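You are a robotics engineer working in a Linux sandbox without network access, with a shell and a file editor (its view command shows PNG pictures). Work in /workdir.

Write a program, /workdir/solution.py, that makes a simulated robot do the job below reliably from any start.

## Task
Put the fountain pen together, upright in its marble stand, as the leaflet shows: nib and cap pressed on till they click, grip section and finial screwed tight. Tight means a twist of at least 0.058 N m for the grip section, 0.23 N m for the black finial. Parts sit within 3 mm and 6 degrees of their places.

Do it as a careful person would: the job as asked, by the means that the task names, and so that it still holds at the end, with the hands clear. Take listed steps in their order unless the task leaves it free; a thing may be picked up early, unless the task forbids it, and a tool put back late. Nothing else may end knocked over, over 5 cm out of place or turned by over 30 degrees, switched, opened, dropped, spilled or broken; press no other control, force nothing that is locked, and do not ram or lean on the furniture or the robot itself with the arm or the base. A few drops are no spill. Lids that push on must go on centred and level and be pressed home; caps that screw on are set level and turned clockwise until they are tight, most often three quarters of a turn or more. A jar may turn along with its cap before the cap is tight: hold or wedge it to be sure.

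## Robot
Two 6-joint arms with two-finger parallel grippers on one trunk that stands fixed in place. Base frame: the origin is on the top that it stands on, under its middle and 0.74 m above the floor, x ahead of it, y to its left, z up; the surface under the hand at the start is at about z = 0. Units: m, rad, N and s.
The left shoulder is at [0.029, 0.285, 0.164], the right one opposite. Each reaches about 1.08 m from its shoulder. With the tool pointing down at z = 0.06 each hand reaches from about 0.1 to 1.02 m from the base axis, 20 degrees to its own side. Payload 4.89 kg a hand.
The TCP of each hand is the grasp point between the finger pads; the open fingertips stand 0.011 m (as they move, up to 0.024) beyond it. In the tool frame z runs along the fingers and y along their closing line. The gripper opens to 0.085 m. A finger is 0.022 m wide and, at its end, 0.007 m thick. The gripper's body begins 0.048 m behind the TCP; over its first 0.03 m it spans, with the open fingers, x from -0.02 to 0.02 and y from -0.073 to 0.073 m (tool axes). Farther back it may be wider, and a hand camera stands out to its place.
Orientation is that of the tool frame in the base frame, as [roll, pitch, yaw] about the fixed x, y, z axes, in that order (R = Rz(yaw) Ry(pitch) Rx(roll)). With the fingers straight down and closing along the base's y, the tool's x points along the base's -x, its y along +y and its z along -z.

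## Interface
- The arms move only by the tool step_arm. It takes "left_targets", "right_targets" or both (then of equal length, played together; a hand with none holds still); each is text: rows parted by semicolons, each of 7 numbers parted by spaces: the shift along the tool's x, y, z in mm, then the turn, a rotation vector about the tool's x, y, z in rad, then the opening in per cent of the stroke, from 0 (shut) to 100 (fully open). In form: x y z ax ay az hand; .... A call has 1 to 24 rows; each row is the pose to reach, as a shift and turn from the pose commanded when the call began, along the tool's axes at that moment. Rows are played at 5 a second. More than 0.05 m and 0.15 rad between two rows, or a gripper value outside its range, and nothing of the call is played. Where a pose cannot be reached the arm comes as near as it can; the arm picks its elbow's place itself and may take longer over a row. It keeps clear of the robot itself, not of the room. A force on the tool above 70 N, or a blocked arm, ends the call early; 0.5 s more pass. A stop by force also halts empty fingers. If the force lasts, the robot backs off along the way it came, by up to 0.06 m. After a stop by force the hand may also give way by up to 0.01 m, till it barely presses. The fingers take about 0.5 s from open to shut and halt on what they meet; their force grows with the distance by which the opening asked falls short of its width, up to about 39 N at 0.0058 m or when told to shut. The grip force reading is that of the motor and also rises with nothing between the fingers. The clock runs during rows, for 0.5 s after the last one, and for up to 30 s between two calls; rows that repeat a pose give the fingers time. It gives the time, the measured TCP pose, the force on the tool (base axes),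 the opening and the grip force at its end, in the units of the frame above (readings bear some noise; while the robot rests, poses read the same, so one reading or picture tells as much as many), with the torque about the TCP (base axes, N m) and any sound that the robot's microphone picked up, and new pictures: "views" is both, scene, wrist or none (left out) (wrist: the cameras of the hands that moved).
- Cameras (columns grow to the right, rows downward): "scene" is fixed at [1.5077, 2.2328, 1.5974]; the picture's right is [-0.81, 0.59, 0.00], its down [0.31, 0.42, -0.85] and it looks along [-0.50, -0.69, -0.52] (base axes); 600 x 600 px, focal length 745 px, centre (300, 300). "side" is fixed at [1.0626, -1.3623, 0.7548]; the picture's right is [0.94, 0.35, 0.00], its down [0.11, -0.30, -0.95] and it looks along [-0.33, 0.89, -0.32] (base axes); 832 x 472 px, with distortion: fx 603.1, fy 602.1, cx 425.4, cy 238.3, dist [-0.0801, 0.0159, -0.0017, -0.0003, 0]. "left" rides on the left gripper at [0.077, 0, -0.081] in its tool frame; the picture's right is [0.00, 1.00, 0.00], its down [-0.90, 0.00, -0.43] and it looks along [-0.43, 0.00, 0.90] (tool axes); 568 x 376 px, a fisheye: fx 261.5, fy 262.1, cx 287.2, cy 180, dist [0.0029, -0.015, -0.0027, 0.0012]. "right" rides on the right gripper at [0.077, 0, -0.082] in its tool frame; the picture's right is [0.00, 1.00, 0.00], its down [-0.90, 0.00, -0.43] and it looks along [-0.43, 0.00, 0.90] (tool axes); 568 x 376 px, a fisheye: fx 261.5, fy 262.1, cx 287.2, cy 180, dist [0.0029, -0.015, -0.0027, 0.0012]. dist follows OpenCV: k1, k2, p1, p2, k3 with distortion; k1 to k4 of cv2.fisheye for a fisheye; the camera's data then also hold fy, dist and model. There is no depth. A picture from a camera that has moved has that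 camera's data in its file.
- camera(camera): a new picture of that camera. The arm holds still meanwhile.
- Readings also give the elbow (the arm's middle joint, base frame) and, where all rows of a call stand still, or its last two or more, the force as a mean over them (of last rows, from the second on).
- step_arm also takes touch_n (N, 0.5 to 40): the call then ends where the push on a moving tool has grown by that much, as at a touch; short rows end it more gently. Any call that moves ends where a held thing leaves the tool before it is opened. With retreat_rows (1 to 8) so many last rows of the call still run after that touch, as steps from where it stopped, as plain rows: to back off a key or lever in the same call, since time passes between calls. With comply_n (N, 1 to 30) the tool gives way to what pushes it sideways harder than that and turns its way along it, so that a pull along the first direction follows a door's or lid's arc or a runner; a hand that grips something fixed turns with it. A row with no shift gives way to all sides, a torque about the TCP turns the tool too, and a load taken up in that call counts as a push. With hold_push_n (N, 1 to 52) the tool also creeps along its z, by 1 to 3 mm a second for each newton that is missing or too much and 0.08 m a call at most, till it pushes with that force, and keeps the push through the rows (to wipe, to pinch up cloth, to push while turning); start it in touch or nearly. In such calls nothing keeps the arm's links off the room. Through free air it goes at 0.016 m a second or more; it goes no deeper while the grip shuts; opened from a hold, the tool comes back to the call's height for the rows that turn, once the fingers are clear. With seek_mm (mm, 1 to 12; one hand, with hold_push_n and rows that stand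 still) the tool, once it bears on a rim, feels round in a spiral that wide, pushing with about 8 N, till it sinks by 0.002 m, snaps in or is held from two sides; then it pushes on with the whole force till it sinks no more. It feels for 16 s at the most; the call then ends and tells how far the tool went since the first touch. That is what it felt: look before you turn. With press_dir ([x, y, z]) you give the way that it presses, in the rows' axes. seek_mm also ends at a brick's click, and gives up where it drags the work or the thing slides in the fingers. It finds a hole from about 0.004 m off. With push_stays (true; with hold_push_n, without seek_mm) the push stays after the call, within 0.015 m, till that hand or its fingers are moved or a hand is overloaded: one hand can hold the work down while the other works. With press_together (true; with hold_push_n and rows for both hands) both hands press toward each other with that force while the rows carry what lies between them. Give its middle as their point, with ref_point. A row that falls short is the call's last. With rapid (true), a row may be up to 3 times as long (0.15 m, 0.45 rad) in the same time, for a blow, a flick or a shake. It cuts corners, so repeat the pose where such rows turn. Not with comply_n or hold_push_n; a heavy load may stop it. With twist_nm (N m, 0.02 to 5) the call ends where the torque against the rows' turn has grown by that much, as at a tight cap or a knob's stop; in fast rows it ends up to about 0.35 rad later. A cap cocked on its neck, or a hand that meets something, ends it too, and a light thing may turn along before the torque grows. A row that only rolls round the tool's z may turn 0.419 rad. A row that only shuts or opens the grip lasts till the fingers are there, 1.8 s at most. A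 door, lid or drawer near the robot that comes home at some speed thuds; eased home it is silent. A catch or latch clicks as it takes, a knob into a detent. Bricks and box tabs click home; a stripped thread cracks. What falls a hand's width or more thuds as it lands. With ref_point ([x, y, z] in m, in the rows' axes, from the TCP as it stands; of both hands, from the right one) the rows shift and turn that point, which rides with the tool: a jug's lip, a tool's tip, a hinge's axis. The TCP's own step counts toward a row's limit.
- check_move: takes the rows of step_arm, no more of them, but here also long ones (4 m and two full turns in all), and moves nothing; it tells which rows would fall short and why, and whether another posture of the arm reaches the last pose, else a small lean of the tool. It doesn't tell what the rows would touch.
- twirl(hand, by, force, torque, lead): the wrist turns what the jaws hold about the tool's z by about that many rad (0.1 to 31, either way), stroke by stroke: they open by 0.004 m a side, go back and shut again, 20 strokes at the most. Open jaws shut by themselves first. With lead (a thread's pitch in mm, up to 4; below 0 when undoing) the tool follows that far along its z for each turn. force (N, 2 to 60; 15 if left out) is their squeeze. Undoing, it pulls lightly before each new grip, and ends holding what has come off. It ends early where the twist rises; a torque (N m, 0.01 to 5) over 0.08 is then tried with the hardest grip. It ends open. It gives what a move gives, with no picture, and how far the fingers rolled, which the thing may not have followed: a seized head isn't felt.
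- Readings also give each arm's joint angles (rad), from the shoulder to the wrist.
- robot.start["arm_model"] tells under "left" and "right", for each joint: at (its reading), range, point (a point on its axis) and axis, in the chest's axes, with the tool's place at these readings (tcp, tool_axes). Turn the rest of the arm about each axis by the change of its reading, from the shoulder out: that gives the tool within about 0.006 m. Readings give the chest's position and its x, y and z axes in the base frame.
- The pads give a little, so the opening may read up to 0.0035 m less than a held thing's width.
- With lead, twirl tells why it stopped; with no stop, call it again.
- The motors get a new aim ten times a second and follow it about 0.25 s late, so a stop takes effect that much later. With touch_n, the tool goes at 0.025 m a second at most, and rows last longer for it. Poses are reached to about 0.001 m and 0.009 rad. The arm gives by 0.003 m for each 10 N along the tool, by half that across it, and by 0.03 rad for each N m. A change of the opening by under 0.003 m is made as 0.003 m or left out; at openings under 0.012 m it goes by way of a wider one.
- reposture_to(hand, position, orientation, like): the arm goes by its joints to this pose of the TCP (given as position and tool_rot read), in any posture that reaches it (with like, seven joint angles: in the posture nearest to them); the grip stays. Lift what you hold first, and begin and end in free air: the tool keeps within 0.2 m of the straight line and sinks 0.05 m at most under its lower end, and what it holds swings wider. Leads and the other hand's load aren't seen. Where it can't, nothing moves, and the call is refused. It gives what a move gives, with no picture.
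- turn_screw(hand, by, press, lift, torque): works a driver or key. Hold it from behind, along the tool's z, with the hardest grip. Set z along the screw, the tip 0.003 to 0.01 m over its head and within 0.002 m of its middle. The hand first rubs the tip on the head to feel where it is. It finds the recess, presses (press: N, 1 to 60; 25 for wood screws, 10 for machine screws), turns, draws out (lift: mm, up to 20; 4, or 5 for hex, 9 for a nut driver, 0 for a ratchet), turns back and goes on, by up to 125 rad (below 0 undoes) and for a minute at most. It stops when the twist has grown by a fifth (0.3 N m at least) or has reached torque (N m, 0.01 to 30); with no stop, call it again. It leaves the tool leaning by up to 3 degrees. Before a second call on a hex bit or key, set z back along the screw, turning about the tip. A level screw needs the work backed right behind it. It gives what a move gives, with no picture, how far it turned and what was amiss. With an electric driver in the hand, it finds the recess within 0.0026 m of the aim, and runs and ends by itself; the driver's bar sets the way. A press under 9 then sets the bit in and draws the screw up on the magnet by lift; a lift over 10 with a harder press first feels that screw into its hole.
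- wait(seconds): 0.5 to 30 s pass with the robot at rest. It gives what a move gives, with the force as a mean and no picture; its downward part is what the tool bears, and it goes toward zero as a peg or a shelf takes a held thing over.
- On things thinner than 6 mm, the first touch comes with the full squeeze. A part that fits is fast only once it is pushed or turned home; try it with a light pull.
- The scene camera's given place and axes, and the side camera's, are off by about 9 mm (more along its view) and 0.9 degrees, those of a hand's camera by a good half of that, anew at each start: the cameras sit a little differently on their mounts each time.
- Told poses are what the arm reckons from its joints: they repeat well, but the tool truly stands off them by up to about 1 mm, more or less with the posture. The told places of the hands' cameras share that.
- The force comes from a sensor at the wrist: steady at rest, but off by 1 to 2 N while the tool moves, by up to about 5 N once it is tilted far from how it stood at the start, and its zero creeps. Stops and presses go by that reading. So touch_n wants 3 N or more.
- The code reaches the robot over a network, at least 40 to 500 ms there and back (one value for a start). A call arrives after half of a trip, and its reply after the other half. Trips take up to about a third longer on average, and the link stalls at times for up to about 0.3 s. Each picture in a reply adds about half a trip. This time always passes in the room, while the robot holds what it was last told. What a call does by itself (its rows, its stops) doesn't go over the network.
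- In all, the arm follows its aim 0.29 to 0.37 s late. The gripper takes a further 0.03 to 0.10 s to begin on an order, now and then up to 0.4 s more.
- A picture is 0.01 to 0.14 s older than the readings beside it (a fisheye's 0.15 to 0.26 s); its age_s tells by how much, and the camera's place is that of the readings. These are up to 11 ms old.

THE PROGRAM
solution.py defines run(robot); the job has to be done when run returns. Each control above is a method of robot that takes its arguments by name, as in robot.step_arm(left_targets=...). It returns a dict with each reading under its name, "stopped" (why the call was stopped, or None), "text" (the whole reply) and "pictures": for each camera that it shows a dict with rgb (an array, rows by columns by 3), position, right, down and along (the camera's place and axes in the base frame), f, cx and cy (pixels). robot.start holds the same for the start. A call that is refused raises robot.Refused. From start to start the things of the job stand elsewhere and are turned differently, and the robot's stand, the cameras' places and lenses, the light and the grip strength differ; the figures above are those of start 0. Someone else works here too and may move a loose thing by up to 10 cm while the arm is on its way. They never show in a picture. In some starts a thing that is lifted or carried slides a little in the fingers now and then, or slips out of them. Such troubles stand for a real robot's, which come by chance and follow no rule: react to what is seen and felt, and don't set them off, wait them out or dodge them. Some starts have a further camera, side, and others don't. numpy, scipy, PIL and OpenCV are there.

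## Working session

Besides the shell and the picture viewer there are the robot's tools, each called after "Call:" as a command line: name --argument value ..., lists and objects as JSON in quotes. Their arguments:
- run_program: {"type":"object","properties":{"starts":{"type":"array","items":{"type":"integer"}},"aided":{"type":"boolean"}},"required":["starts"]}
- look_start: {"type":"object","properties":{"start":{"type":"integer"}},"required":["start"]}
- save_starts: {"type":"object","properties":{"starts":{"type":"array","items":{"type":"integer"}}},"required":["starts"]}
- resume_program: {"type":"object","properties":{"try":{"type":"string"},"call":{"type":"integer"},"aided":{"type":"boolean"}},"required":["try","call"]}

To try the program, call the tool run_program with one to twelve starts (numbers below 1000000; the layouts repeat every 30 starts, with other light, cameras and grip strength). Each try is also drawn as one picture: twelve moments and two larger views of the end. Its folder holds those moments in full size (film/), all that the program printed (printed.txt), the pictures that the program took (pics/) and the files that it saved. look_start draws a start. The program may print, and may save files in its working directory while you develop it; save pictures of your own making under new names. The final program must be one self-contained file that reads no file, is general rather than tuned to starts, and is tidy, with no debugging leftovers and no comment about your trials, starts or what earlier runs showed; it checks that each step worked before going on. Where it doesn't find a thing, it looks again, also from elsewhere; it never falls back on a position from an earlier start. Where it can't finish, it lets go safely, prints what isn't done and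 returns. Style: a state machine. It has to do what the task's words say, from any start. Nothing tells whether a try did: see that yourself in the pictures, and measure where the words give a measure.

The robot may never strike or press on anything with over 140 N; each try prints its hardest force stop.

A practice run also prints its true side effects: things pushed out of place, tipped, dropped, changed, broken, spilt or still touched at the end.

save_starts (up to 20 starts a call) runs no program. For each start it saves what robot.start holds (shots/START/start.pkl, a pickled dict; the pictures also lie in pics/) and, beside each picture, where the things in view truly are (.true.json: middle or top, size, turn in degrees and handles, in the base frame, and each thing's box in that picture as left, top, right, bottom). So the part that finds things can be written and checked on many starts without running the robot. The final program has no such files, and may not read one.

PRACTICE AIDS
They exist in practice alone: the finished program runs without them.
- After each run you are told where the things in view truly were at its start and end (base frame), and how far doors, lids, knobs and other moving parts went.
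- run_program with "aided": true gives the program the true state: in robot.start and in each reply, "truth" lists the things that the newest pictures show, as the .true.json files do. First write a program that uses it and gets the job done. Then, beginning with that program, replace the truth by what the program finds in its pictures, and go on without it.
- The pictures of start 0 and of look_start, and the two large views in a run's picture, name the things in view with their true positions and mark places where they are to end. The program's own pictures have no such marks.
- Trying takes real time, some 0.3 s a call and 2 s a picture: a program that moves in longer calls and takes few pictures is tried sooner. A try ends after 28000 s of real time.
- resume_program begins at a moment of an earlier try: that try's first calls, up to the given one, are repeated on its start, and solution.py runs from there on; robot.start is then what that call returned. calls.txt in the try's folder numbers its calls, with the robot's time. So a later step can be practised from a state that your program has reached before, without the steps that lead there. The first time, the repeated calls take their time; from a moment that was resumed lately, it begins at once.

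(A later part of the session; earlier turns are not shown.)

```bash
cd /workdir; cat src/s70_find.py; cat dev/ld.py
```

```text
# ---------------------------------------------------------------------------
# Finding the board and the parts in pictures
# ---------------------------------------------------------------------------

VIEW_SIGMA = [0.0004] * 3 + [0.001] * 3
AROUND = np.array([EX, -EX, EY, -EY])
RING = np.array([[x, y, 0] for x in (-1, 0, 1) for y in (-1, 0, 1) if x or y])
PEG_MIDDLES = np.array([apply(T, shape.middle) for shape, T in PEGS])
# Points by whose colours the stand and the board are found.
STAND_MARKS = [(RING * [0.03, 0.04, 0] + 0.022 * EZ, WHITE), (np.outer([0.034, 0.042, 0.05], EZ), GOLD),
               (RING * [0.065, 0.075, 0], MAT)]
PEG_MARKS = [(PEG_MIDDLES, WOOD), (PEG_MIDDLES * [1, 1, 0] - 0.035 * EX, MAT)]
# The finial is nearly a ball: its colour doesn't tell how it lies, so its edges are tried in all these ways.
TUMBLES = [turn(EZ, azimuth) @ turn(EY, tilt) for tilt, step in ((0, 360), (20, 90), (90, 30), (120, 45), (150, 60), (180, 360))
           for azimuth in range(0, 360, step)]


def mat_points(board):
    return apply(board, grid(np.arange(-0.15, 0.18, 0.01), np.arange(-0.35, 0.36, 0.01), [0.0]))


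class Search:
    """Scores poses of a body by the colours in some pictures, leaving out what other bodies hide."""

    def __init__(self, views, hiding=()):
        self.views = views
        self.depths = [view.clear_depth(view.hands() + list(hiding)) for view in views]

    def pixels(self, index, points, alone=False):
        """Rows and columns of some points in a picture, and which show there (alone: with no other body behind)."""
        view = self.views[index]
        column, row = np.moveaxis(np.clip(view.project(points) + 0.5, 0, view.size - 1).astype(int), -1, 0)
        needed = FAR if alone else np.linalg.norm(points - view.T[:3, 3], axis=-1)
        return row, column, self.depths[index][row, column] >= needed

    def best_views(self, part, T):
        """The indices of the three nearest pictures that show enough of a part."""
        points = apply(T, part.skin[::7])
        distances = [np.linalg.norm(view.T[:3, 3] - part.middle(T)) for view in self.views]
        return [index for index in np.argsort(distances) if self.pixels(index, points)[2].mean() > 0.4][:3]

    def colour(self, index, part, T):
        """How well a picture has a part's colours where it should show it."""
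        view = self.views[index]
        points, materials = surface(part.shape, T, view.T[:3, 3])
        row, column, shows = self.pixels(index, apply(T, points))
        return view.maps[materials, row, column][shows].sum() / (shows.sum() + 1)

    def shares(self, poses, points, materials, surround=0.0):
        """For each pose, how well some points look like their materials (more than their surroundings do)."""
        world = points @ poses[:, :3, :3].transpose(0, 2, 1) + poses[:, None, :3, 3]
        like, shown = [], []
        for index, view in enumerate(self.views):
            row, column, shows = self.pixels(index, world, alone=True)
            like.append(view.maps[materials, row, column] - surround * view.broad[materials, row // 4, column // 4])
            shown.append(shows)
        like, shown = np.array(like), np.array(shown)
        return (like * shown).sum((0, 2)) / (shown.sum((0, 2)) + 0.1) * np.minimum(shown.any(0).mean(1) + 0.4, 1)


def find_marks(views, marks, yaws):
    """The pose, on the mat's level, in which some (points, material) marks look most like their materials; or None."""
    search = Search(views)

    def best(xs, ys, yaws):
        poses = np.array([turn(EZ, yaw) for yaw in yaws])[None].repeat(len(xs) * len(ys), 0)
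        poses[:, :, :3, 3] = grid(xs, ys, [MAT_TOP])[:, None]
        poses = poses.reshape(-1, 4, 4)
        merit = np.prod([search.shares(poses, *group) + 0.05 for group in marks], axis=0)
        return poses[merit.argmax()], merit.max()

    rough = best(np.arange(0.3, 0.8, 0.006), np.arange(-0.35, 0.35, 0.006), sorted(yaws, key=abs))[0]
    near = np.arange(-0.012, 0.0121, 0.002)
    T, merit = best(rough[0, 3] + near, rough[1, 3] + near, spin_of(rough) + np.array(sorted(range(-12, 13), key=abs)))
    return T if merit > 0.47 ** len(marks) else None


def calibrate(rig, scene, views):
    """Fit the board's pose, how the cameras sit on the hands, and how far the hands stand off their told poses."""
    sigma = [0.01, 0.01, 0.02] + ([0.001, 0.001, 0.0004] + [0.005] * 3 + [0.01] * 3) * 2 + VIEW_SIGMA * len(views)

    def unpack(x):
        by_hand = dict(zip(HANDS, x[3:21].reshape(2, 9)))
        return (scene.board @ planar(*x[:3]), {hand: by_hand[hand][:3] for hand in HANDS},
                {hand: rig.mount[hand] @ nudge(by_hand[hand][3:]) for hand in HANDS})

    def model(x):
        board, offset, mount = unpack(x)
        fixtures = [(shape, board @ T) for shape, T in PEGS + STAND]
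        rest = [(SHEET, board)] + [(part.shape, board @ part.holder) for part in PARTS if part.holder is not None]
        out = []
        for view, error in zip(views, x[21:].reshape(-1, 6)):
            tool = shifted(view.tools[view.hand], offset[view.hand]) @ nudge(error)
            out.append((tool @ mount[view.hand], [(hand_shape(view.widths[view.hand]), tool)] + fixtures, rest))
        return out

    fit = Fit(views, model, sigma, spans=(14, 12, 10, 8, 6, 4, 3, 2, 2))
    for view, (camera, fitted, _) in zip(views, model(fit.x)):
        view.T, view.tools[view.hand] = camera, fitted[0][1]
    scene.board, offset, rig.mount = unpack(fit.x)
    scene.site = scene.stand = scene.board
    rig.offset = {hand: rig.offset[hand] + offset[hand] for hand in HANDS}
    return fit


def track(T, bodies, rest, views, doubt=1.0):
    """The pose of some bodies on the level, followed where pictures show them a little elsewhere; None if far off."""
    def model(x):
        carried = [(shape, T @ planar(*x[:3]) @ inv(T) @ place) for shape, place in bodies]
        return [(view.T @ nudge(error), carried, rest + view.hands()) for view, error in zip(views, x[3:].reshape(-1, 6))]

    fit = Fit(views, model, [0.004, 0.004, 0.01 * doubt] + VIEW_SIGMA * len(views), spans=(10, 7, 5, 3, 2))
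    share, count = fit.support()
    if share > 0.5 and count > 130 / np.sqrt(doubt) and np.linalg.norm(fit.x[:3] * [1, 1, 0.2]) > 0.002:
        return T @ planar(*fit.x[:3])
    return T if share > 0.3 or len(fit.owner) < 120 else None


def follow(scene, views, doubt=1.0):
    """Check the poses of the board and the stand against some pictures."""
    board = track(scene.board, scene.pegs(), scene.on_stand() + scene.lying_about() + [(SHEET, scene.board)], views, doubt)
    if board is None:
        raise Moved("the board is not where it was")
    scene.move_board(board)
    stand = track(scene.stand, scene.on_stand(), scene.pegs() + scene.lying_about() + [(SHEET, board)], views, doubt)
    if stand is None:
        raise Moved("the stand is not where it was")
    scene.stand = stand


def surface(shape, T, eye):
    """Points on a shape as an eye sees it, and their materials."""
    eye = apply(inv(T), eye)
    line = np.linspace(-shape.reach, shape.reach, 60)
    rays = unit(shape.middle + grid(line, line, [0.0]) @ axes(shape.middle - eye, [0.3, 0.5, 0.8]).T - eye)
    depth, material = shape.cast(eye, rays)
    hit = np.flatnonzero(np.isfinite(depth))
    weight = np.bincount(material[hit])[material[hit]] ** -0.5
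    chosen = np.random.default_rng(0).choice(hit, 64, p=weight / weight.sum())
    return eye + rays[chosen] * depth[chosen, None], material[chosen]


def ground(board, points):
    """The height of what lies under some points: the marble, the mat or the top."""
    local = apply(inv(board), points)[..., :2]
    on = [((local > shape.bounds[0, :2]) & (local < shape.bounds[1, :2])).all(-1) for shape in (MARBLE, SHEET)]
    return np.select(on, [MAT_TOP + MARBLE.bounds[1, 2], MAT_TOP], 0.0)


def sunk(part, T, board):
    """How deep a part in some pose would reach into what lies under it."""
    points = apply(T, part.balls[:, :3])
    inset = [ground(board, points + by) for by in 3 * MM * AROUND]
    return (np.min(inset, axis=0) - points[:, 2]).max()


def guesses(part, search, board):
    """(merit, pose) for the ways in which a part may lie where the pictures show its colour."""
    found = []
    for rest in [*part.rests, *part.slants]:
        points, materials = surface(part.shape, rest, EZ)
        colour = np.bincount(materials).argmax()
        own = apply(rest, points[materials == colour])
        anchor = own[np.linalg.norm(own - own.mean(0), axis=1).argmin()]
        spots = []
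        for view, depth in zip(search.views, search.depths):
            rays = view.rays(np.argwhere((view.maps[colour] > 0.6) & (depth >= FAR))[:, ::-1].astype(float))
            rays = rays[rays[:, 2] < -0.45]
            for level in (0.0, MAT_TOP, MAT_TOP + MARBLE.bounds[1, 2]):
                hits = view.T[:3, 3] + rays * ((level + anchor[2] - view.T[2, 3]) / rays[:, 2:])
                hits[:, 2] = level
                local = np.abs(apply(inv(board), hits)[:, :2] - [0.01, 0])
                borne = np.abs([ground(board, hits + by) - level for by in 0.012 * AROUND]).min(0) < MM
                spots.append(hits[borne & (local < [0.2, 0.5]).all(1)])
        spots = np.vstack(spots)
        spots = spots[np.unique((spots[:, :2] // 0.0025) @ [1, 1000], return_index=True)[1]]
        if not len(spots):
            continue
        at_spots = np.tile(pose(anchor[2] * EZ), (len(spots), 1, 1))
        at_spots[:, :3, 3] += spots
        spots = spots[np.argsort(-search.shares(at_spots, MM * AROUND, colour, 1.0))[:300]]
        yaws = [0] if abs(rest[2, 2]) > 0.99 and not part.front else np.arange(0, 360, 10)
        poses = np.array([turn(EZ, yaw) @ shifted(rest, -anchor * [1, 1, 0]) for yaw in yaws])[None].repeat(len(spots), 0)
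        poses[:, :, :3, 3] += spots[:, None]
        rough = search.shares(poses.reshape(-1, 4, 4), points[:16], materials[:16], 1.0).reshape(len(spots), -1)
        poses = poses[np.arange(len(spots))[:, None], np.argsort(-rough)[:, :3]].reshape(-1, 4, 4)
        found += zip(search.shares(poses, points, materials, 1.0), poses)
    return sorted(found, key=lambda guess: -guess[0])


def apart(part, A, B):
    return np.linalg.norm(part.middle(A) - part.middle(B))


def alike(part, A, B):
    """Whether two poses of a part are near enough to lead to the same fit."""
    turned_alike = angle(A[:3, 2], B[:3, 2]) < 30 and not (part.front and angle(A[:3, 0], B[:3, 0]) > 50)
    return turned_alike and apart(part, A, B) < 0.007


def levelled(part, T):
    """A pose tipped about the part's middle into the nearest of its rests."""
    up, ups = T[2, :3], [rest[2, :3] for rest in part.rests]
    if not part.front:
        ups = [np.hypot(*u[:2]) * heading(azimuth_of(up)) + u[2] * EZ for u in ups]
    nearest = max(ups, key=lambda u: u @ up)
    axis = np.cross(nearest, up)
    return T @ about(part.shape.middle, [0, 0, 0, *axis / (np.linalg.norm(axis) + 1e-12) * np.radians(angle(nearest, up))])


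def grounded(part, T, board):
    return shifted(T, sunk(part, T, board) * EZ)


def settled(part, T, board):
    """A fitted pose, put exactly into a rest if it is near enough to one."""
    rest = grounded(part, levelled(part, T), board)
    near = angle(rest[:3, 2], T[:3, 2]) < 5 and angle(rest[:3, 0], T[:3, 0]) < 18 and apart(part, rest, T) < 0.002
    return rest if near else T


def refine(part, T, views, others, level=False):
    """Fit a loose part's pose, or only slide it on the level; the last picture counts as exact."""
    middle = part.middle(T)
    sigma = [0.003, 0.003, 1e-6, 1e-6, 1e-6, 0.1, 1e-6] if level else [0.003, 0.003, 0.001, 0.08, 0.08, 0.15, 0.3]
    sigma[6] = sigma[6] if part.front else 1e-6
    rests = [others + view.hands() for view in views]

    def placed_by(x):
        return about(middle, x[:6]) @ T @ pose(R=rot(x[6] * EZ))

    def model(x):
        body, errors = [(part.shape, placed_by(x))], np.append(x[7:], [0, 0, 0]).reshape(-1, 3)
        return [(shifted(view.T, error), body, rest) for view, error, rest in zip(views, errors, rests)]

    fit = Fit(views, model, sigma + [0.0004] * 3 * (len(views) - 1), spans=(5, 3.5, 2.5, 2, 2))
    return placed_by(fit.x), fit


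def sightings(part, search, board, fixed):
    """(merit, pose) of the places where the pictures may show a loose part, among bodies known for sure."""
    starts, solids = [], Solids.of(fixed)
    for merit, T in guesses(part, search, board):
        if merit < 0.15 or len(starts) == 16:
            break
        near = [other for other in starts if apart(part, T, other) < 0.035]
        if len(near) < 6 and not any(alike(part, T, other) for other in near):
            starts.append(T)

    def judge(start, at_home=False):
        views = search.best_views(part, start)
        if not views:
            return 0.0, start
        T, fit = refine(part, start, [search.views[i] for i in views[::-1]], fixed + [(SHEET, board)], level=at_home)
        share, count = fit.support()
        colour = np.mean(sorted(search.colour(i, part, T) for i in views)[-2:])
        depth, room = sunk(part, T, board), solids.room(placed(T, part.balls))
        likely = 1.3 if at_home else ramp(depth, -0.02, -0.004) * ramp(depth, 0.007, 0.003) * ramp(room, -0.005, -0.002)
        return share * min(count / 25, 1) * (0.3 + 0.7 * colour) * likely, T

    found = sorted(map(judge, starts), key=lambda sighting: -sighting[0])
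    if part is GRIP:
        found += [judge(part.end_for_end(T)) for _, T in found[:2]]
    if part is FINIAL and found and 0.3 < found[0][0] < 0.8:
        found += [judge(pose(part.middle(found[0][1])) @ way @ pose(-part.shape.middle)) for way in TUMBLES]
    return found if part.holder is None else [judge(board @ part.holder, at_home=True)] + found


def locate(scene, views, parts):
    """For each of some loose parts that the pictures may show: (merit, pose).  No two get the same thing."""
    fixed = scene.bodies(without=parts)
    search = Search(views, [body for body in fixed if body[0] is not MARBLE])
    found = [(merit, part, T) for part in parts for merit, T in sightings(part, search, scene.board, fixed)]
    seen = {}
    for merit, part, T in sorted(found, key=lambda sighting: -sighting[0]):
        taken = [Solids.of([(other.shape, place)]).distances(apply(T, part.skin)).min(0) < MM
                 for other, (_, place) in seen.items()]
        if part not in seen and all(inside.mean() < 0.15 for inside in taken):
            seen[part] = merit, settled(part, T, scene.board)
    return seen
"""offline loader for Job runs"""
exec(open('/workdir/dev/job.py').read())
from view import sheet,zoom,gam
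from PIL import Image
def unpack(d):
    v=View.__new__(View); v.__dict__.update(d); v.tools=dict(v.tools); v.rgb=v.rgb.astype(np.float32); v.develop(v.grey); return v
def raw(run): return [d for f in sorted(glob.glob(sorted(glob.glob(f'/workdir/runs/{run}*'),key=len)[0]+'/views*.pkl')) for d in pickle.load(open(f,'rb'))]
def views(run,*ns): return [unpack(d) for d in raw(run) if d['n'] in ns]
st0=pickle.load(open('/workdir/shots/0/start.pkl','rb'))
class R0: start=st0
def job_at(v):
    j=Job(R0); restore(j,loads(v.snap))
    for h in HANDS:
        T=v.tools[h]; j.rig.read[h+'_position']=T[:3,3]-j.rig.offset[h]; j.rig.read[h+'_tool_rot']=Rotation.from_matrix(T[:3,:3]).as_euler('xyz'); j.rig.read[h+'_grip_width']=v.widths[h]
    return j
def draw(v,fitted,rest=(),c=None,r=None,s=2,span=2,g=0.8,ry=None,cam=None):
    kept=v.T; v.T=v.T if cam is None else cam
    if c is None: c=v.size/2; r=c[0]; ry=c[1]
    elif len(c)==3: c=v.project(np.array(c))
    ry=ry or r; im=gam(zoom(v.rgb.astype(np.uint8),c,r,s,ry),g)
    if len(fitted):
      o,loc,pix,n,i,ou=expected_edges(v,list(fitted)+list(rest),len(fitted))
      if len(o):
        f,cl=seek_edges(v,pix,n,i,ou,span)
        for p,q,k in zip(pix,pix+f[:,None]*n,cl):
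            P=(p-c+[r,ry])*s; Q=(q-c+[r,ry])*s
            cv2.circle(im,tuple((P*16).astype(int)),10,(255,0,0) if k>0 else (255,0,255),-1,cv2.LINE_AA,4)
            if k>0: cv2.line(im,tuple((P*16).astype(int)),tuple((Q*16).astype(int)),(0,255,0),1,cv2.LINE_AA,4)
    v.T=kept; return im
def tru(v,part): return next((t for t in v.truth or [] if t['name']==NAMES[part.name]),None)
```

```bash
cd /workdir; cat src/s90_job.py
```

```text
# ---------------------------------------------------------------------------
# The job, as a state machine: each state is a method that gives the next one
# ---------------------------------------------------------------------------

State = enum.Enum("State", "SURVEY NEXT SEARCH FIND PICK SHOVE LAY_DOWN CARRY ALIGN STEADY INSERT VERIFY "
                           "PRESS FACE HOLD SCREW REFACE TIGHTEN SQUARE RELOCATE RECOVER GIVE_UP FINISH DONE")
# How often a state may come up for one part.
PATIENCE = collections.defaultdict(lambda: 12, {State.SURVEY: 4, State.SEARCH: 70, State.FIND: 25, State.ALIGN: 30})
# What follows once a part sits on the pen.
FASTENING = {GRIP: State.HOLD, NIB: State.PRESS, CAP: State.PRESS, CLIP: State.FACE, FINIAL: State.HOLD}
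# Before these states, a click fit that has been heard to come apart is pressed home again.
AFTER_FASTENING = (State.FACE, State.SQUARE, State.NEXT)
# What ends a step: a trouble, or a reckoning that what was seen or read leaves without an answer.
FAILURES = (Trouble, ValueError, TypeError, LookupError, cv2.error)
# For the left hand, and mirrored for the right: x, y, z over the board, azimuth, lean, opening.
SURVEY_POSES = [(0.03, 0.2, 0.15, -90, 0, 0.085), (0.04, 0.06, 0.13, -140, 0, 0.03), (0.08, 0.1, 0.13, 0, 10, 0.05),
                (0.02, 0.16, 0.15, 90, 0, 0.015)]
SEARCH_SPOTS = grid([0.15, 0.02, -0.11], [0.36, 0.22, 0.075, -0.075, -0.22, -0.36], [0.0])


class Job(Worker):
    def __init__(self, robot):
        super().__init__(robot)
        self.todo = [None] + PARTS
        self.visits = collections.Counter()
        self.doubts = []
        self.trouble = None
        self.hand = self.spin = self.axis = self.lay = self.team = None
        self.spots, self.refuted, self.tried = [], [], []

    @property
    def part(self):
        return self.todo[0]

    def run(self):
        state = State.SURVEY
        while state is not State.DONE:
            state = self.step(state)

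    def step(self, state):
        if self.rig.heard == "pop" and state in AFTER_FASTENING and self.visits[State.PRESS] < 4:
            state = State.PRESS
        self.visits[state] += 1
        if self.visits[state] > PATIENCE[state]:
            self.trouble = f"{state.name.lower()} did not succeed; the last trouble: {self.trouble}"
            state = State.GIVE_UP
        try:
            return getattr(self, state.name.lower())()
        except FAILURES as trouble:
            self.trouble = trouble
            return State.RELOCATE if isinstance(trouble, Moved) else State.RECOVER

    def survey(self):
        """Find the board, calibrate the cameras on it, and note where the parts seem to be."""
        rig, scene, views = self.rig, self.scene, []
        for hand in HANDS:
            rise, spin = (0, 90) if self.visits[State.SURVEY] == 1 else (0.05, -50)
            rig.slide(hand, shifted(rig.tool(hand), rise * EZ) @ turn(EZ, spin * SIDE[hand]))
            rig.grey[hand] = None
            views.append(rig.look(hand, mat_points(pose([0.5, 0, MAT_TOP]))))
        scene.site = scene.board = scene.stand = find_marks(views, STAND_MARKS + PEG_MARKS[:1], [0])
        if scene.board is None:
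            return State.SURVEY
        scene.loose = {part: scene.board @ part.holder for part in PARTS if part.holder is not None}
        for hand in HANDS:
            self.mover.park(OTHER[hand])
            for x, y, z, azimuth, lean, opening in SURVEY_POSES:
                tool = scene.board @ pose([x, y * SIDE[hand], z]) @ aimed(azimuth * SIDE[hand], lean)
                if self.mover.try_go(hand, tool, opening):
                    views.append(self.look(hand))
        if calibrate(rig, scene, views).support()[0] < 0.4:
            return State.SURVEY
        scene.loose = {part: T for part, (merit, T) in locate(scene, views, PARTS).items() if merit > LIKELY}
        return State.NEXT

    def next(self):
        self.todo.pop(0)
        self.visits.clear()
        self.spots, self.refuted, self.tried = [], [], []
        self.rig.heard = None
        return State.FIND if self.todo else State.FINISH

    def note(self, views, point, least):
        """Take from pictures of a place where the present part is, and the others that are near or unknown.

        Gives the merit of the present part's sighting."""
        follow(self.scene, views)
        loose = self.scene.loose
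        parts = [part for part in self.todo if part not in loose or np.linalg.norm(part.middle(loose[part]) - point) < 0.15]
        seen = locate(self.scene, views, parts)
        loose.pop(self.part, None)
        loose.update({part: T for part, (merit, T) in seen.items() if merit > (least if part is self.part else SURE)})
        return seen.get(self.part, [0])[0]

    def search(self):
        """Look over the board for the part, one place after the other; now and then on the pen, if it has been there."""
        part, loose, visits = self.part, self.scene.loose, self.visits[State.SEARCH]
        if self.visits[State.VERIFY] and visits % 20 == 7:
            self.scene.pen[part] = pose(part.release * EZ)
            return State.VERIFY
        self.spots = self.spots or list(apply(self.scene.board, SEARCH_SPOTS))
        spot, toward = self.spots.pop(0), heading(137 * visits)
        view = self.view_of(spot, (0.2, 0.25), lambda along: 3 + along @ toward)
        merit = self.note([view], spot, LIKELY) if view else 0
        if part in loose and merit < SURE and sum(apart(part, loose[part], T) < 0.015 for T in self.refuted) > visits // 18:
            del loose[part]
        return State.FIND if part in loose else State.SEARCH

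    def search_near(self, point):
        self.spots = sorted([point * [1, 1, 0] + MAT_TOP * EZ, *apply(self.scene.board, SEARCH_SPOTS)],
                            key=lambda spot: np.linalg.norm(spot - point))
        return State.SEARCH

    def find(self):
        """Look closely, from two sides, at where the part is thought to be."""
        part, scene = self.part, self.scene
        if part not in scene.loose and part not in scene.untouched:
            return State.SEARCH
        thought, views = scene.loose[part] if part in scene.loose else scene.board @ part.holder, []
        point = part.middle(thought)
        toward = heading(azimuth_of(thought[:3, 2]) + 45 + 110 * self.visits[State.FIND])
        for _ in range(2):
            views.append(self.view_of(point, (0.15, 0.18), lambda along: 1.2 + along @ toward))
            if views[-1] is None:
                raise Trouble(f"no camera gets near the {part.name}")
            toward = np.cross(EZ, unit(point - views[-1].T[:3, 3]))
        self.note(views, point, SURE if self.visits[State.FIND] < 4 else LIKELY)
        if part in scene.loose:
            return State.PICK if apart(part, scene.loose[part], thought) < 0.03 else State.FIND
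        self.refuted.append(thought)
        return State.SEARCH if self.spots else self.search_near(point)

    def approach(self, grasps):
        """Take a hand to above the first of some grasps that it gets to; gives that grasp, or None."""
        for grasp in grasps:
            if self.mover.go(grasp.hand, backed(grasp.tool, HOVER), grasp.opening):
                self.hand, self.spots = grasp.hand, []
                self.tried.append(grasp.tool)
                return grasp
        return None

    def untried(self, grasps, count):
        """The first so many of some grasps that are unlike those that have failed."""
        def new(grasp):
            ways = [inv(T) @ grasp.tool for T in self.tried]
            return all(np.linalg.norm(way[:3, 3]) > 0.004 or np.linalg.norm(rotvec(way)) > 0.3 for way in ways)

        return itertools.islice(filter(new, grasps), count)

    def pick(self):
        """Take the part so that it can go onto the pen; failing that, just so as to lay it down better."""
        part, planner = self.part, self.planner
        self.lay = self.scene.loose[part]
        teams = planner.teams(part) if part is FINIAL and self.visits[State.PICK] < 5 else []
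        planner.steadying = {holder: H for holder, H, _ in reversed(teams)}
        grasp = (self.approach(best_first(self.untried(planner.direct(part, self.lay, {}), 12))[:4])
                 or self.approach(self.untried(planner.reachable(part, planner.pinches(part, self.lay)), 6)))
        if grasp is None:
            return State.SHOVE
        self.take(part, grasp)
        return State.CARRY if grasp.style else State.LAY_DOWN

    def shove(self):
        """Push a part that the jaws can't get round out into the open."""
        part, planner = self.part, self.planner
        shove = self.approach(self.untried(planner.reachable(part, planner.shoves(part, self.lay)), 8))
        if shove is None:
            self.tried = []
            raise Trouble(f"the jaws can't get at the {part.name}")
        self.push(part, shove)
        return State.FIND

    def lay_down(self):
        """Lay the part in an open place, turned so that it can be grasped well."""
        part, hold = self.scene.held[self.hand]
        self.draw_up(self.hand)
        for P in itertools.islice(self.planner.resting_places(self.hand, part, hold, self.lay, {}), 8):
            if self.mover.go(self.hand, shifted(P @ inv(hold), 0.03 * EZ)):
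                self.set_down(self.hand, P)
                return State.FIND
        raise Trouble(f"there is no place to lay the {part.name} down")

    def carry(self):
        """Bring the part over the pen, and the other hand to where it sees both."""
        rig, scene, hand = self.rig, self.scene, self.hand
        part, hold = scene.held[hand]
        self.draw_up(hand)
        for _, self.spin in self.planner.spins(hand, part, hold)[:6]:
            tools = [scene.on_axis(z, self.spin) @ inv(hold) for z in (part.entry + 0.005, part.release, top_station(part))]
            if self.mover.go(hand, tools[2]):
                marks = ring_marks(scene.on_axis(part.entry), part.width / 2, -0.006, 0.008)
                sight = unit(marks.mean(0) - (tools[0] @ MOUNT)[:3, 3])
                self.post(hand, tools + [backed(tools[1], HOVER)], rig.width(hand), marks,
                          lambda along: (0.6 + abs(along @ unit(np.cross(sight, EZ)))) * np.linalg.norm(np.cross(along, sight)))
                return State.ALIGN
        return State.LAY_DOWN

    def align(self):
        """See how the part sits in the hand and over the pen, and bring it into line just above it."""
        rig, scene, hand = self.rig, self.scene, self.hand
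        part, hold = scene.held[hand]
        middle = apply(hold, part.zone.mean() * EZ)
        slides = [np.zeros(6)] + [sign * np.r_[way] for sign in (1, -1)
                                  for way in ((0, 0, 0.006, 0, 0, 0), (0.006, 0, 0, 0, 0, 0), (0, 0, 0, 0, 0.3, 0))]
        fit = self.fit_pen(hand, part, [about(middle, six) @ hold for six in slides])
        if not self.holding(hand):
            raise Trouble(f"the {part.name} has slipped out")
        if fit.support_of(part)[0] < (SEEN if self.visits[State.CARRY] < 3 else GLIMPSED):
            return State.LAY_DOWN
        scene.held[hand], self.axis = (part, fit.hold), fit.axis
        height = (inv(fit.axis) @ rig.tool(hand) @ fit.hold)[2, 3]

        def tool_at(z, aside=0.0):
            return fit.axis @ turn(EZ, self.spin) @ pose([aside, 0, z]) @ inv(fit.hold)

        if angle(fit.hold[:3, 2], hold[:3, 2]) > 8 or apart(part, fit.hold, hold) > 0.004:
            return State.CARRY
        if height > part.entry + 0.009:
            aside = 0.0015 if part is CLIP else 0.0
            rig.slide(hand, tool_at(height, aside))
            self.carefully(hand, rig.slide(hand, tool_at(part.entry + 0.005, aside), 0.004, touch_n=6))
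            return State.ALIGN
        rig.settle(hand, tool_at(part.entry + 0.003), fit.hold[:3, 3])
        return State.STEADY if self.planner.steadying else State.INSERT

    def steady(self):
        """The finial's thread takes with a jolt that can ease the grip section: hold the cap still for that."""
        scene, holder = self.scene, OTHER[self.hand]
        H = self.planner.steadying[holder]
        way_in = functools.partial(self.mover.try_go, holder, backed(scene.stand @ H, STANDOFF), CAP.width + 2 * GAPE)
        if way_in() or self.mover.park(holder) and way_in():
            self.keep_still(holder, H, CAP, CAP)
        return State.INSERT

    def insert(self):
        """Lower the part onto the pen, and let go if it is caught there: one that sticks would draw the pen up again."""
        rig, scene, hand = self.rig, self.scene, self.hand
        part, hold = scene.held[hand]

        def height():
            return (inv(self.axis) @ rig.tool(hand) @ hold)[2, 3]

        rig.shift(hand, (part.release - height()) * self.axis[:3, 2], 0.002, touch_n=8)
        if not self.holding(hand):
            raise Trouble(f"the {part.name} has slipped out")
        if height() > part.caught:
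            rig.shift(hand, (part.entry + 0.005 - height()) * self.axis[:3, 2])
            self.free_hands()
            return State.ALIGN if self.visits[State.INSERT] % 3 else State.LAY_DOWN
        scene.pen[part] = pose(height() * EZ) @ turn(EZ, self.spin)
        del scene.held[hand]
        self.let_go(hand, part.width + GAPE)
        self.free_hands()
        return State.VERIFY

    def verify(self):
        """See that the part sits on the pen, as low and straight as it should before it is fastened."""
        part, scene = self.part, self.scene
        rest, left_at = part.seat + (MM if part.pushes else part.thread), scene.pen[part]
        perched = shifted(left_at, max(part.entry - 0.008 - left_at[2, 3], 0) * EZ)
        cocked = [about(part.middle(perched), [0, 0, 0, *0.45 * heading(phi)]) @ perched for phi in range(0, 360, 60)]
        guesses = [shifted(left_at, (rest - left_at[2, 3]) * EZ)] + [left_at] * bool(abs(left_at[2, 3] - rest) > 0.003)
        guesses += [part.end_for_end(left_at)] * (part is GRIP)
        for look in range(3):
            if look or self.visits[State.VERIFY] > 1:
                self.surround(part, 120 * look + 50 * self.visits[State.VERIFY])
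            fit = self.fit_pen(self.hand, part, guesses + cocked * bool(look), enough=1)
            T, seen = fit.pen[part], fit.support_of(part)[0] > SEEN
            if part is CARTRIDGE and fit.mouth_is_filled():
                T, seen = guesses[0], True
            if seen and T[2, 3] < rest + max(0.0025, (part.release - part.seat) / 2) and angle(T[:3, 2], EZ) < 10:
                scene.pen[part] = pose((np.clip(T[2, 3], part.seat, rest) if part.thread else rest) * EZ) @ turn(EZ, spin_of(T))
                return FASTENING.get(part, State.NEXT)
        del scene.pen[part]
        if not seen:
            return self.search_near(scene.stand[:3, 3])
        scene.loose[part] = fit.axis @ T
        return State.PICK

    def turner(self, part, by):
        """Choose the hand and azimuth from which to turn a part of the pen by so much; gives the azimuth and turn."""
        azimuths = np.arange(0, 360, 10)
        if part is CLIP:
            azimuths = np.round(spin_of(self.scene.pen[CLIP])) + grid([0, 180], range(-30, 31, 10)).sum(1)
        choices = list(itertools.product((self.hand, OTHER[self.hand]), (False, True)))
        for hand, alone in choices[:1] if self.scene.keeper else choices:
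            other = None if alone else self.mover.swept(OTHER[hand], [self.rig.tool(OTHER[hand])])
            way = self.planner.twist(hand, part, azimuths, by, other)
            if way and abs(way[1]) >= min(abs(by), 60):
                self.hand = hand
                if alone:
                    self.mover.make_way(OTHER[hand])
                return way
        raise Trouble(f"no hand gets over the {part.name}")

    def press(self):
        """Press the nib or the cap on, harder each time, till it clicks; through the part on top, if that is another."""
        part, rig = self.part, self.rig
        fitted = CAP if CAP in self.scene.pen else NIB
        azimuth, _ = self.turner(part, 0)
        self.take_hold(self.hand, part, azimuth)
        for force in fitted.pushes:
            rig.rows(self.hand, [pose()] * 8, hold_push_n=force)
            if rig.heard == "snap":
                break
        rig.rows(self.hand, [pose()] * 5, hold_push_n=2)
        self.release(self.hand, part)
        if rig.heard != "snap" and self.visits[State.PRESS] < 4:
            return State.PRESS
        self.doubts += [f"the {fitted.name} did not click"] * (rig.heard != "snap")
        self.scene.pen[part][2, 3] = part.seat
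        return State.FACE if part.front else State.SQUARE if part is FINIAL else State.NEXT

    def show(self, shown, handle, attempt):
        """Bring a camera to where the turn of the nib or the clip shows best: right above the one, in front of the other.

        Gives the hands to look with: a picture from the side makes the clip's turn seem other than it is."""
        rig, scene, keeper = self.rig, self.scene, self.scene.keeper
        marks = ring_marks(scene.on_axis(0.142), 0.006, -0.006, 0.012)

        def frontal(along):
            return 0.1 + min(along @ scene.stand[:3, 0], 0) ** 2

        if keeper:
            aside = angle(rig.tool(keeper)[:3, 2], -scene.stand[:3, 0]) > 35
            return [self.hand] if aside and self.post(keeper, [rig.tool(keeper)], CAP.width, marks, frontal) else HANDS
        azimuth, by = self.turner(handle, -spin_of(scene.pen[shown]))
        if shown is CLIP or not self.overlook(self.hand, azimuth):
            self.hover(self.hand, handle, azimuth)
        if shown is CLIP and (attempt == 1 or self.mover.parked(OTHER[self.hand])):
            waiting, gripping = self.over(handle, azimuth)
            tools = [waiting] + [gripping @ turn(EZ, spin) for spin in np.linspace(0, -by, 5)]
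            self.post(self.hand, tools, handle.width, marks, frontal)
        return HANDS

    def faces_front(self, shown, handle, attempt):
        """Whether the nib or the clip faces the front; if it doesn't, a hand turns it by a part of the pen."""
        scene = self.scene
        eyes = self.show(shown, handle, attempt)
        spins = (0, 40, -40, 80, -80, 130, -130, 180) if attempt == 1 else (0, 15, -15)
        fit = self.fit_pen(self.hand, shown, [scene.pen[shown] @ turn(EZ, spin) for spin in spins], enough=1, eyes=eyes)
        spin = spin_of(fit.pen[shown])
        scene.pen[shown] = pose(shown.seat * EZ) @ turn(EZ, spin)
        if abs(spin) < 1.2 + 0.4 * attempt or attempt > 5:
            self.doubts += [f"the {shown.name} faces {spin:.0f} degrees off the front"] * bool(abs(spin) > 5)
            return True
        azimuth, by = self.turner(handle, -spin)
        self.take_hold(self.hand, handle, azimuth)
        done, _ = self.roll(self.hand, -by, 10, lift=0.0015 * (handle is CLIP))
        self.release(self.hand, handle)
        scene.pen[shown] = scene.pen[shown] @ turn(EZ, -done)
        return False

    def face(self):
        """Turn the nib or the clip toward the front."""
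        return State.NEXT if self.faces_front(self.part, self.part, self.visits[State.FACE]) else State.FACE

    def hold(self):
        """Hold the pen from the side, so that it can't turn along while the part is screwed on."""
        part, base = self.part, COUNTERHOLD[self.part]
        for hand in HANDS:
            self.mover.make_way(hand)
        for holder, H, way in self.planner.teams(part)[:12]:
            self.hand, self.team = OTHER[holder], way
            if (self.mover.go(holder, backed(self.scene.stand @ H, STANDOFF), base.width + 2 * GAPE)
                    and self.mover.try_go(self.hand, self.over(part, way[0])[0], part.width + GAPE)):
                self.keep_still(holder, H, base, part)
                return State.SCREW
        raise Trouble(f"no hand gets to hold the {base.name}")

    def screw(self):
        """Screw the part down by two turns or so, or till it is snug."""
        part, hand, (azimuth, by) = self.part, self.hand, self.team
        fit = self.fit_pen(hand, part, [self.scene.pen[part]])
        if fit.support_of(part)[0] < SEEN:
            raise Trouble(f"the {part.name} is not seen on the pen")
        height = np.clip(fit.pen[part][2, 3], part.seat, part.seat + part.thread)
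        self.scene.pen[part] = pose(height * EZ)
        self.seize(hand, part, azimuth, fit.axis)
        turned, snug = 0, False
        while turned < 720 and not snug:
            done, snug = self.stroke(hand, part, -by, 22, 0.1)
            turned += done
        height = max(height - PITCH * turned / 360, part.seat)
        self.scene.pen[part] = pose(height * EZ)
        if snug and height < part.seat + 0.002:
            return State.TIGHTEN
        self.release(hand, part)
        return State.REFACE if part is FINIAL and height > part.seat + 0.003 else State.SCREW

    def reface(self):
        """The thread's jolt or the holding fingers may have swung the clip round: turn that back while it is loose."""
        if not self.faces_front(CLIP, CLIP, self.visits[State.REFACE]):
            return State.REFACE
        self.hover(self.hand, FINIAL, self.team[0])
        return State.SCREW

    def tighten(self):
        """Turn on slowly till the twist is well over what is asked."""
        part = self.part
        tight = any(self.stroke(self.hand, part, min(-self.team[1], 60), 2.6, twist)[1] for twist in part.torques)
        self.release(self.hand, part)
        if not tight and self.visits[State.TIGHTEN] < 3:
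            return State.SCREW
        self.doubts += [f"the {part.name} may not be tight"] * (not tight)
        self.scene.pen[part] = pose(part.seat * EZ)
        self.free_hands()
        return State.SQUARE if part is FINIAL else State.NEXT

    def square(self):
        """The pen creeps round in the holding hand while the finial is tightened: turn all of it back."""
        return State.NEXT if self.faces_front(CLIP, FINIAL, self.visits[State.SQUARE]) else State.SQUARE

    def relocate(self):
        """The board or the stand has been moved: find both again from high up."""
        rig, scene = self.rig, self.scene
        self.free_hands()
        for hand in sorted(HANDS, key=lambda hand: -rig.tool(hand)[2, 3]):
            rig.shift(hand, max(0.25 - rig.tool(hand)[2, 3], 0.02) * EZ, 0.03)
            self.mover.park(hand)
        views = [self.look(hand) for hand in HANDS]
        board, stand = find_marks(views, PEG_MARKS, range(-15, 16, 3)), find_marks(views, STAND_MARKS, range(-75, 91, 15))
        scene.move_board(scene.board if board is None else board)
        scene.stand = scene.stand if stand is None else stand
        follow(scene, views, doubt=10)
        return State.RECOVER

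    def recover(self):
        """After a step that failed: free the hands, and go on from what is known of the part."""
        rig, scene, part, hand = self.rig, self.scene, self.part, self.hand
        if part is None:
            return State.SURVEY
        self.free_hands()
        for arm in HANDS:
            rig.mend_posture(arm, self.mover.PARKED[arm])
        if hand not in scene.held:
            return State.VERIFY if part in scene.pen else State.FIND
        place, on_pen = part.middle(rig.tool(hand) @ scene.held[hand][1]), self.on_pen(hand)
        rig.shift(hand, 0.02 * EZ)
        if self.holding(hand):
            return State.CARRY
        del scene.held[hand]
        rig.jaws(hand, part.width + GAPE)
        if on_pen is None:
            return self.search_near(place)
        scene.pen[part] = pose(part.entry * EZ) @ turn(EZ, spin_of(on_pen))
        return State.VERIFY

    def give_up(self):
        """Let go safely, and note what is left to do."""
        self.doubts.append(f"{self.trouble}; not put on: " + ", ".join(part.name for part in self.todo if part))
        with contextlib.suppress(*FAILURES):
            self.free_hands()
            if self.hand in self.scene.held:
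                self.lay_down()
        return State.FINISH

    def finish(self):
        """Take the hands away, and tell what is not done or could not be made sure of."""
        for hand in HANDS * (self.scene.board is not None):
            with contextlib.suppress(*FAILURES):
                self.mover.make_way(hand)
        print("Not done: " + "; ".join(self.doubts) + "." if self.doubts else "The pen is put together.")
        return State.DONE


def run(robot):
    Job(robot).run()
```

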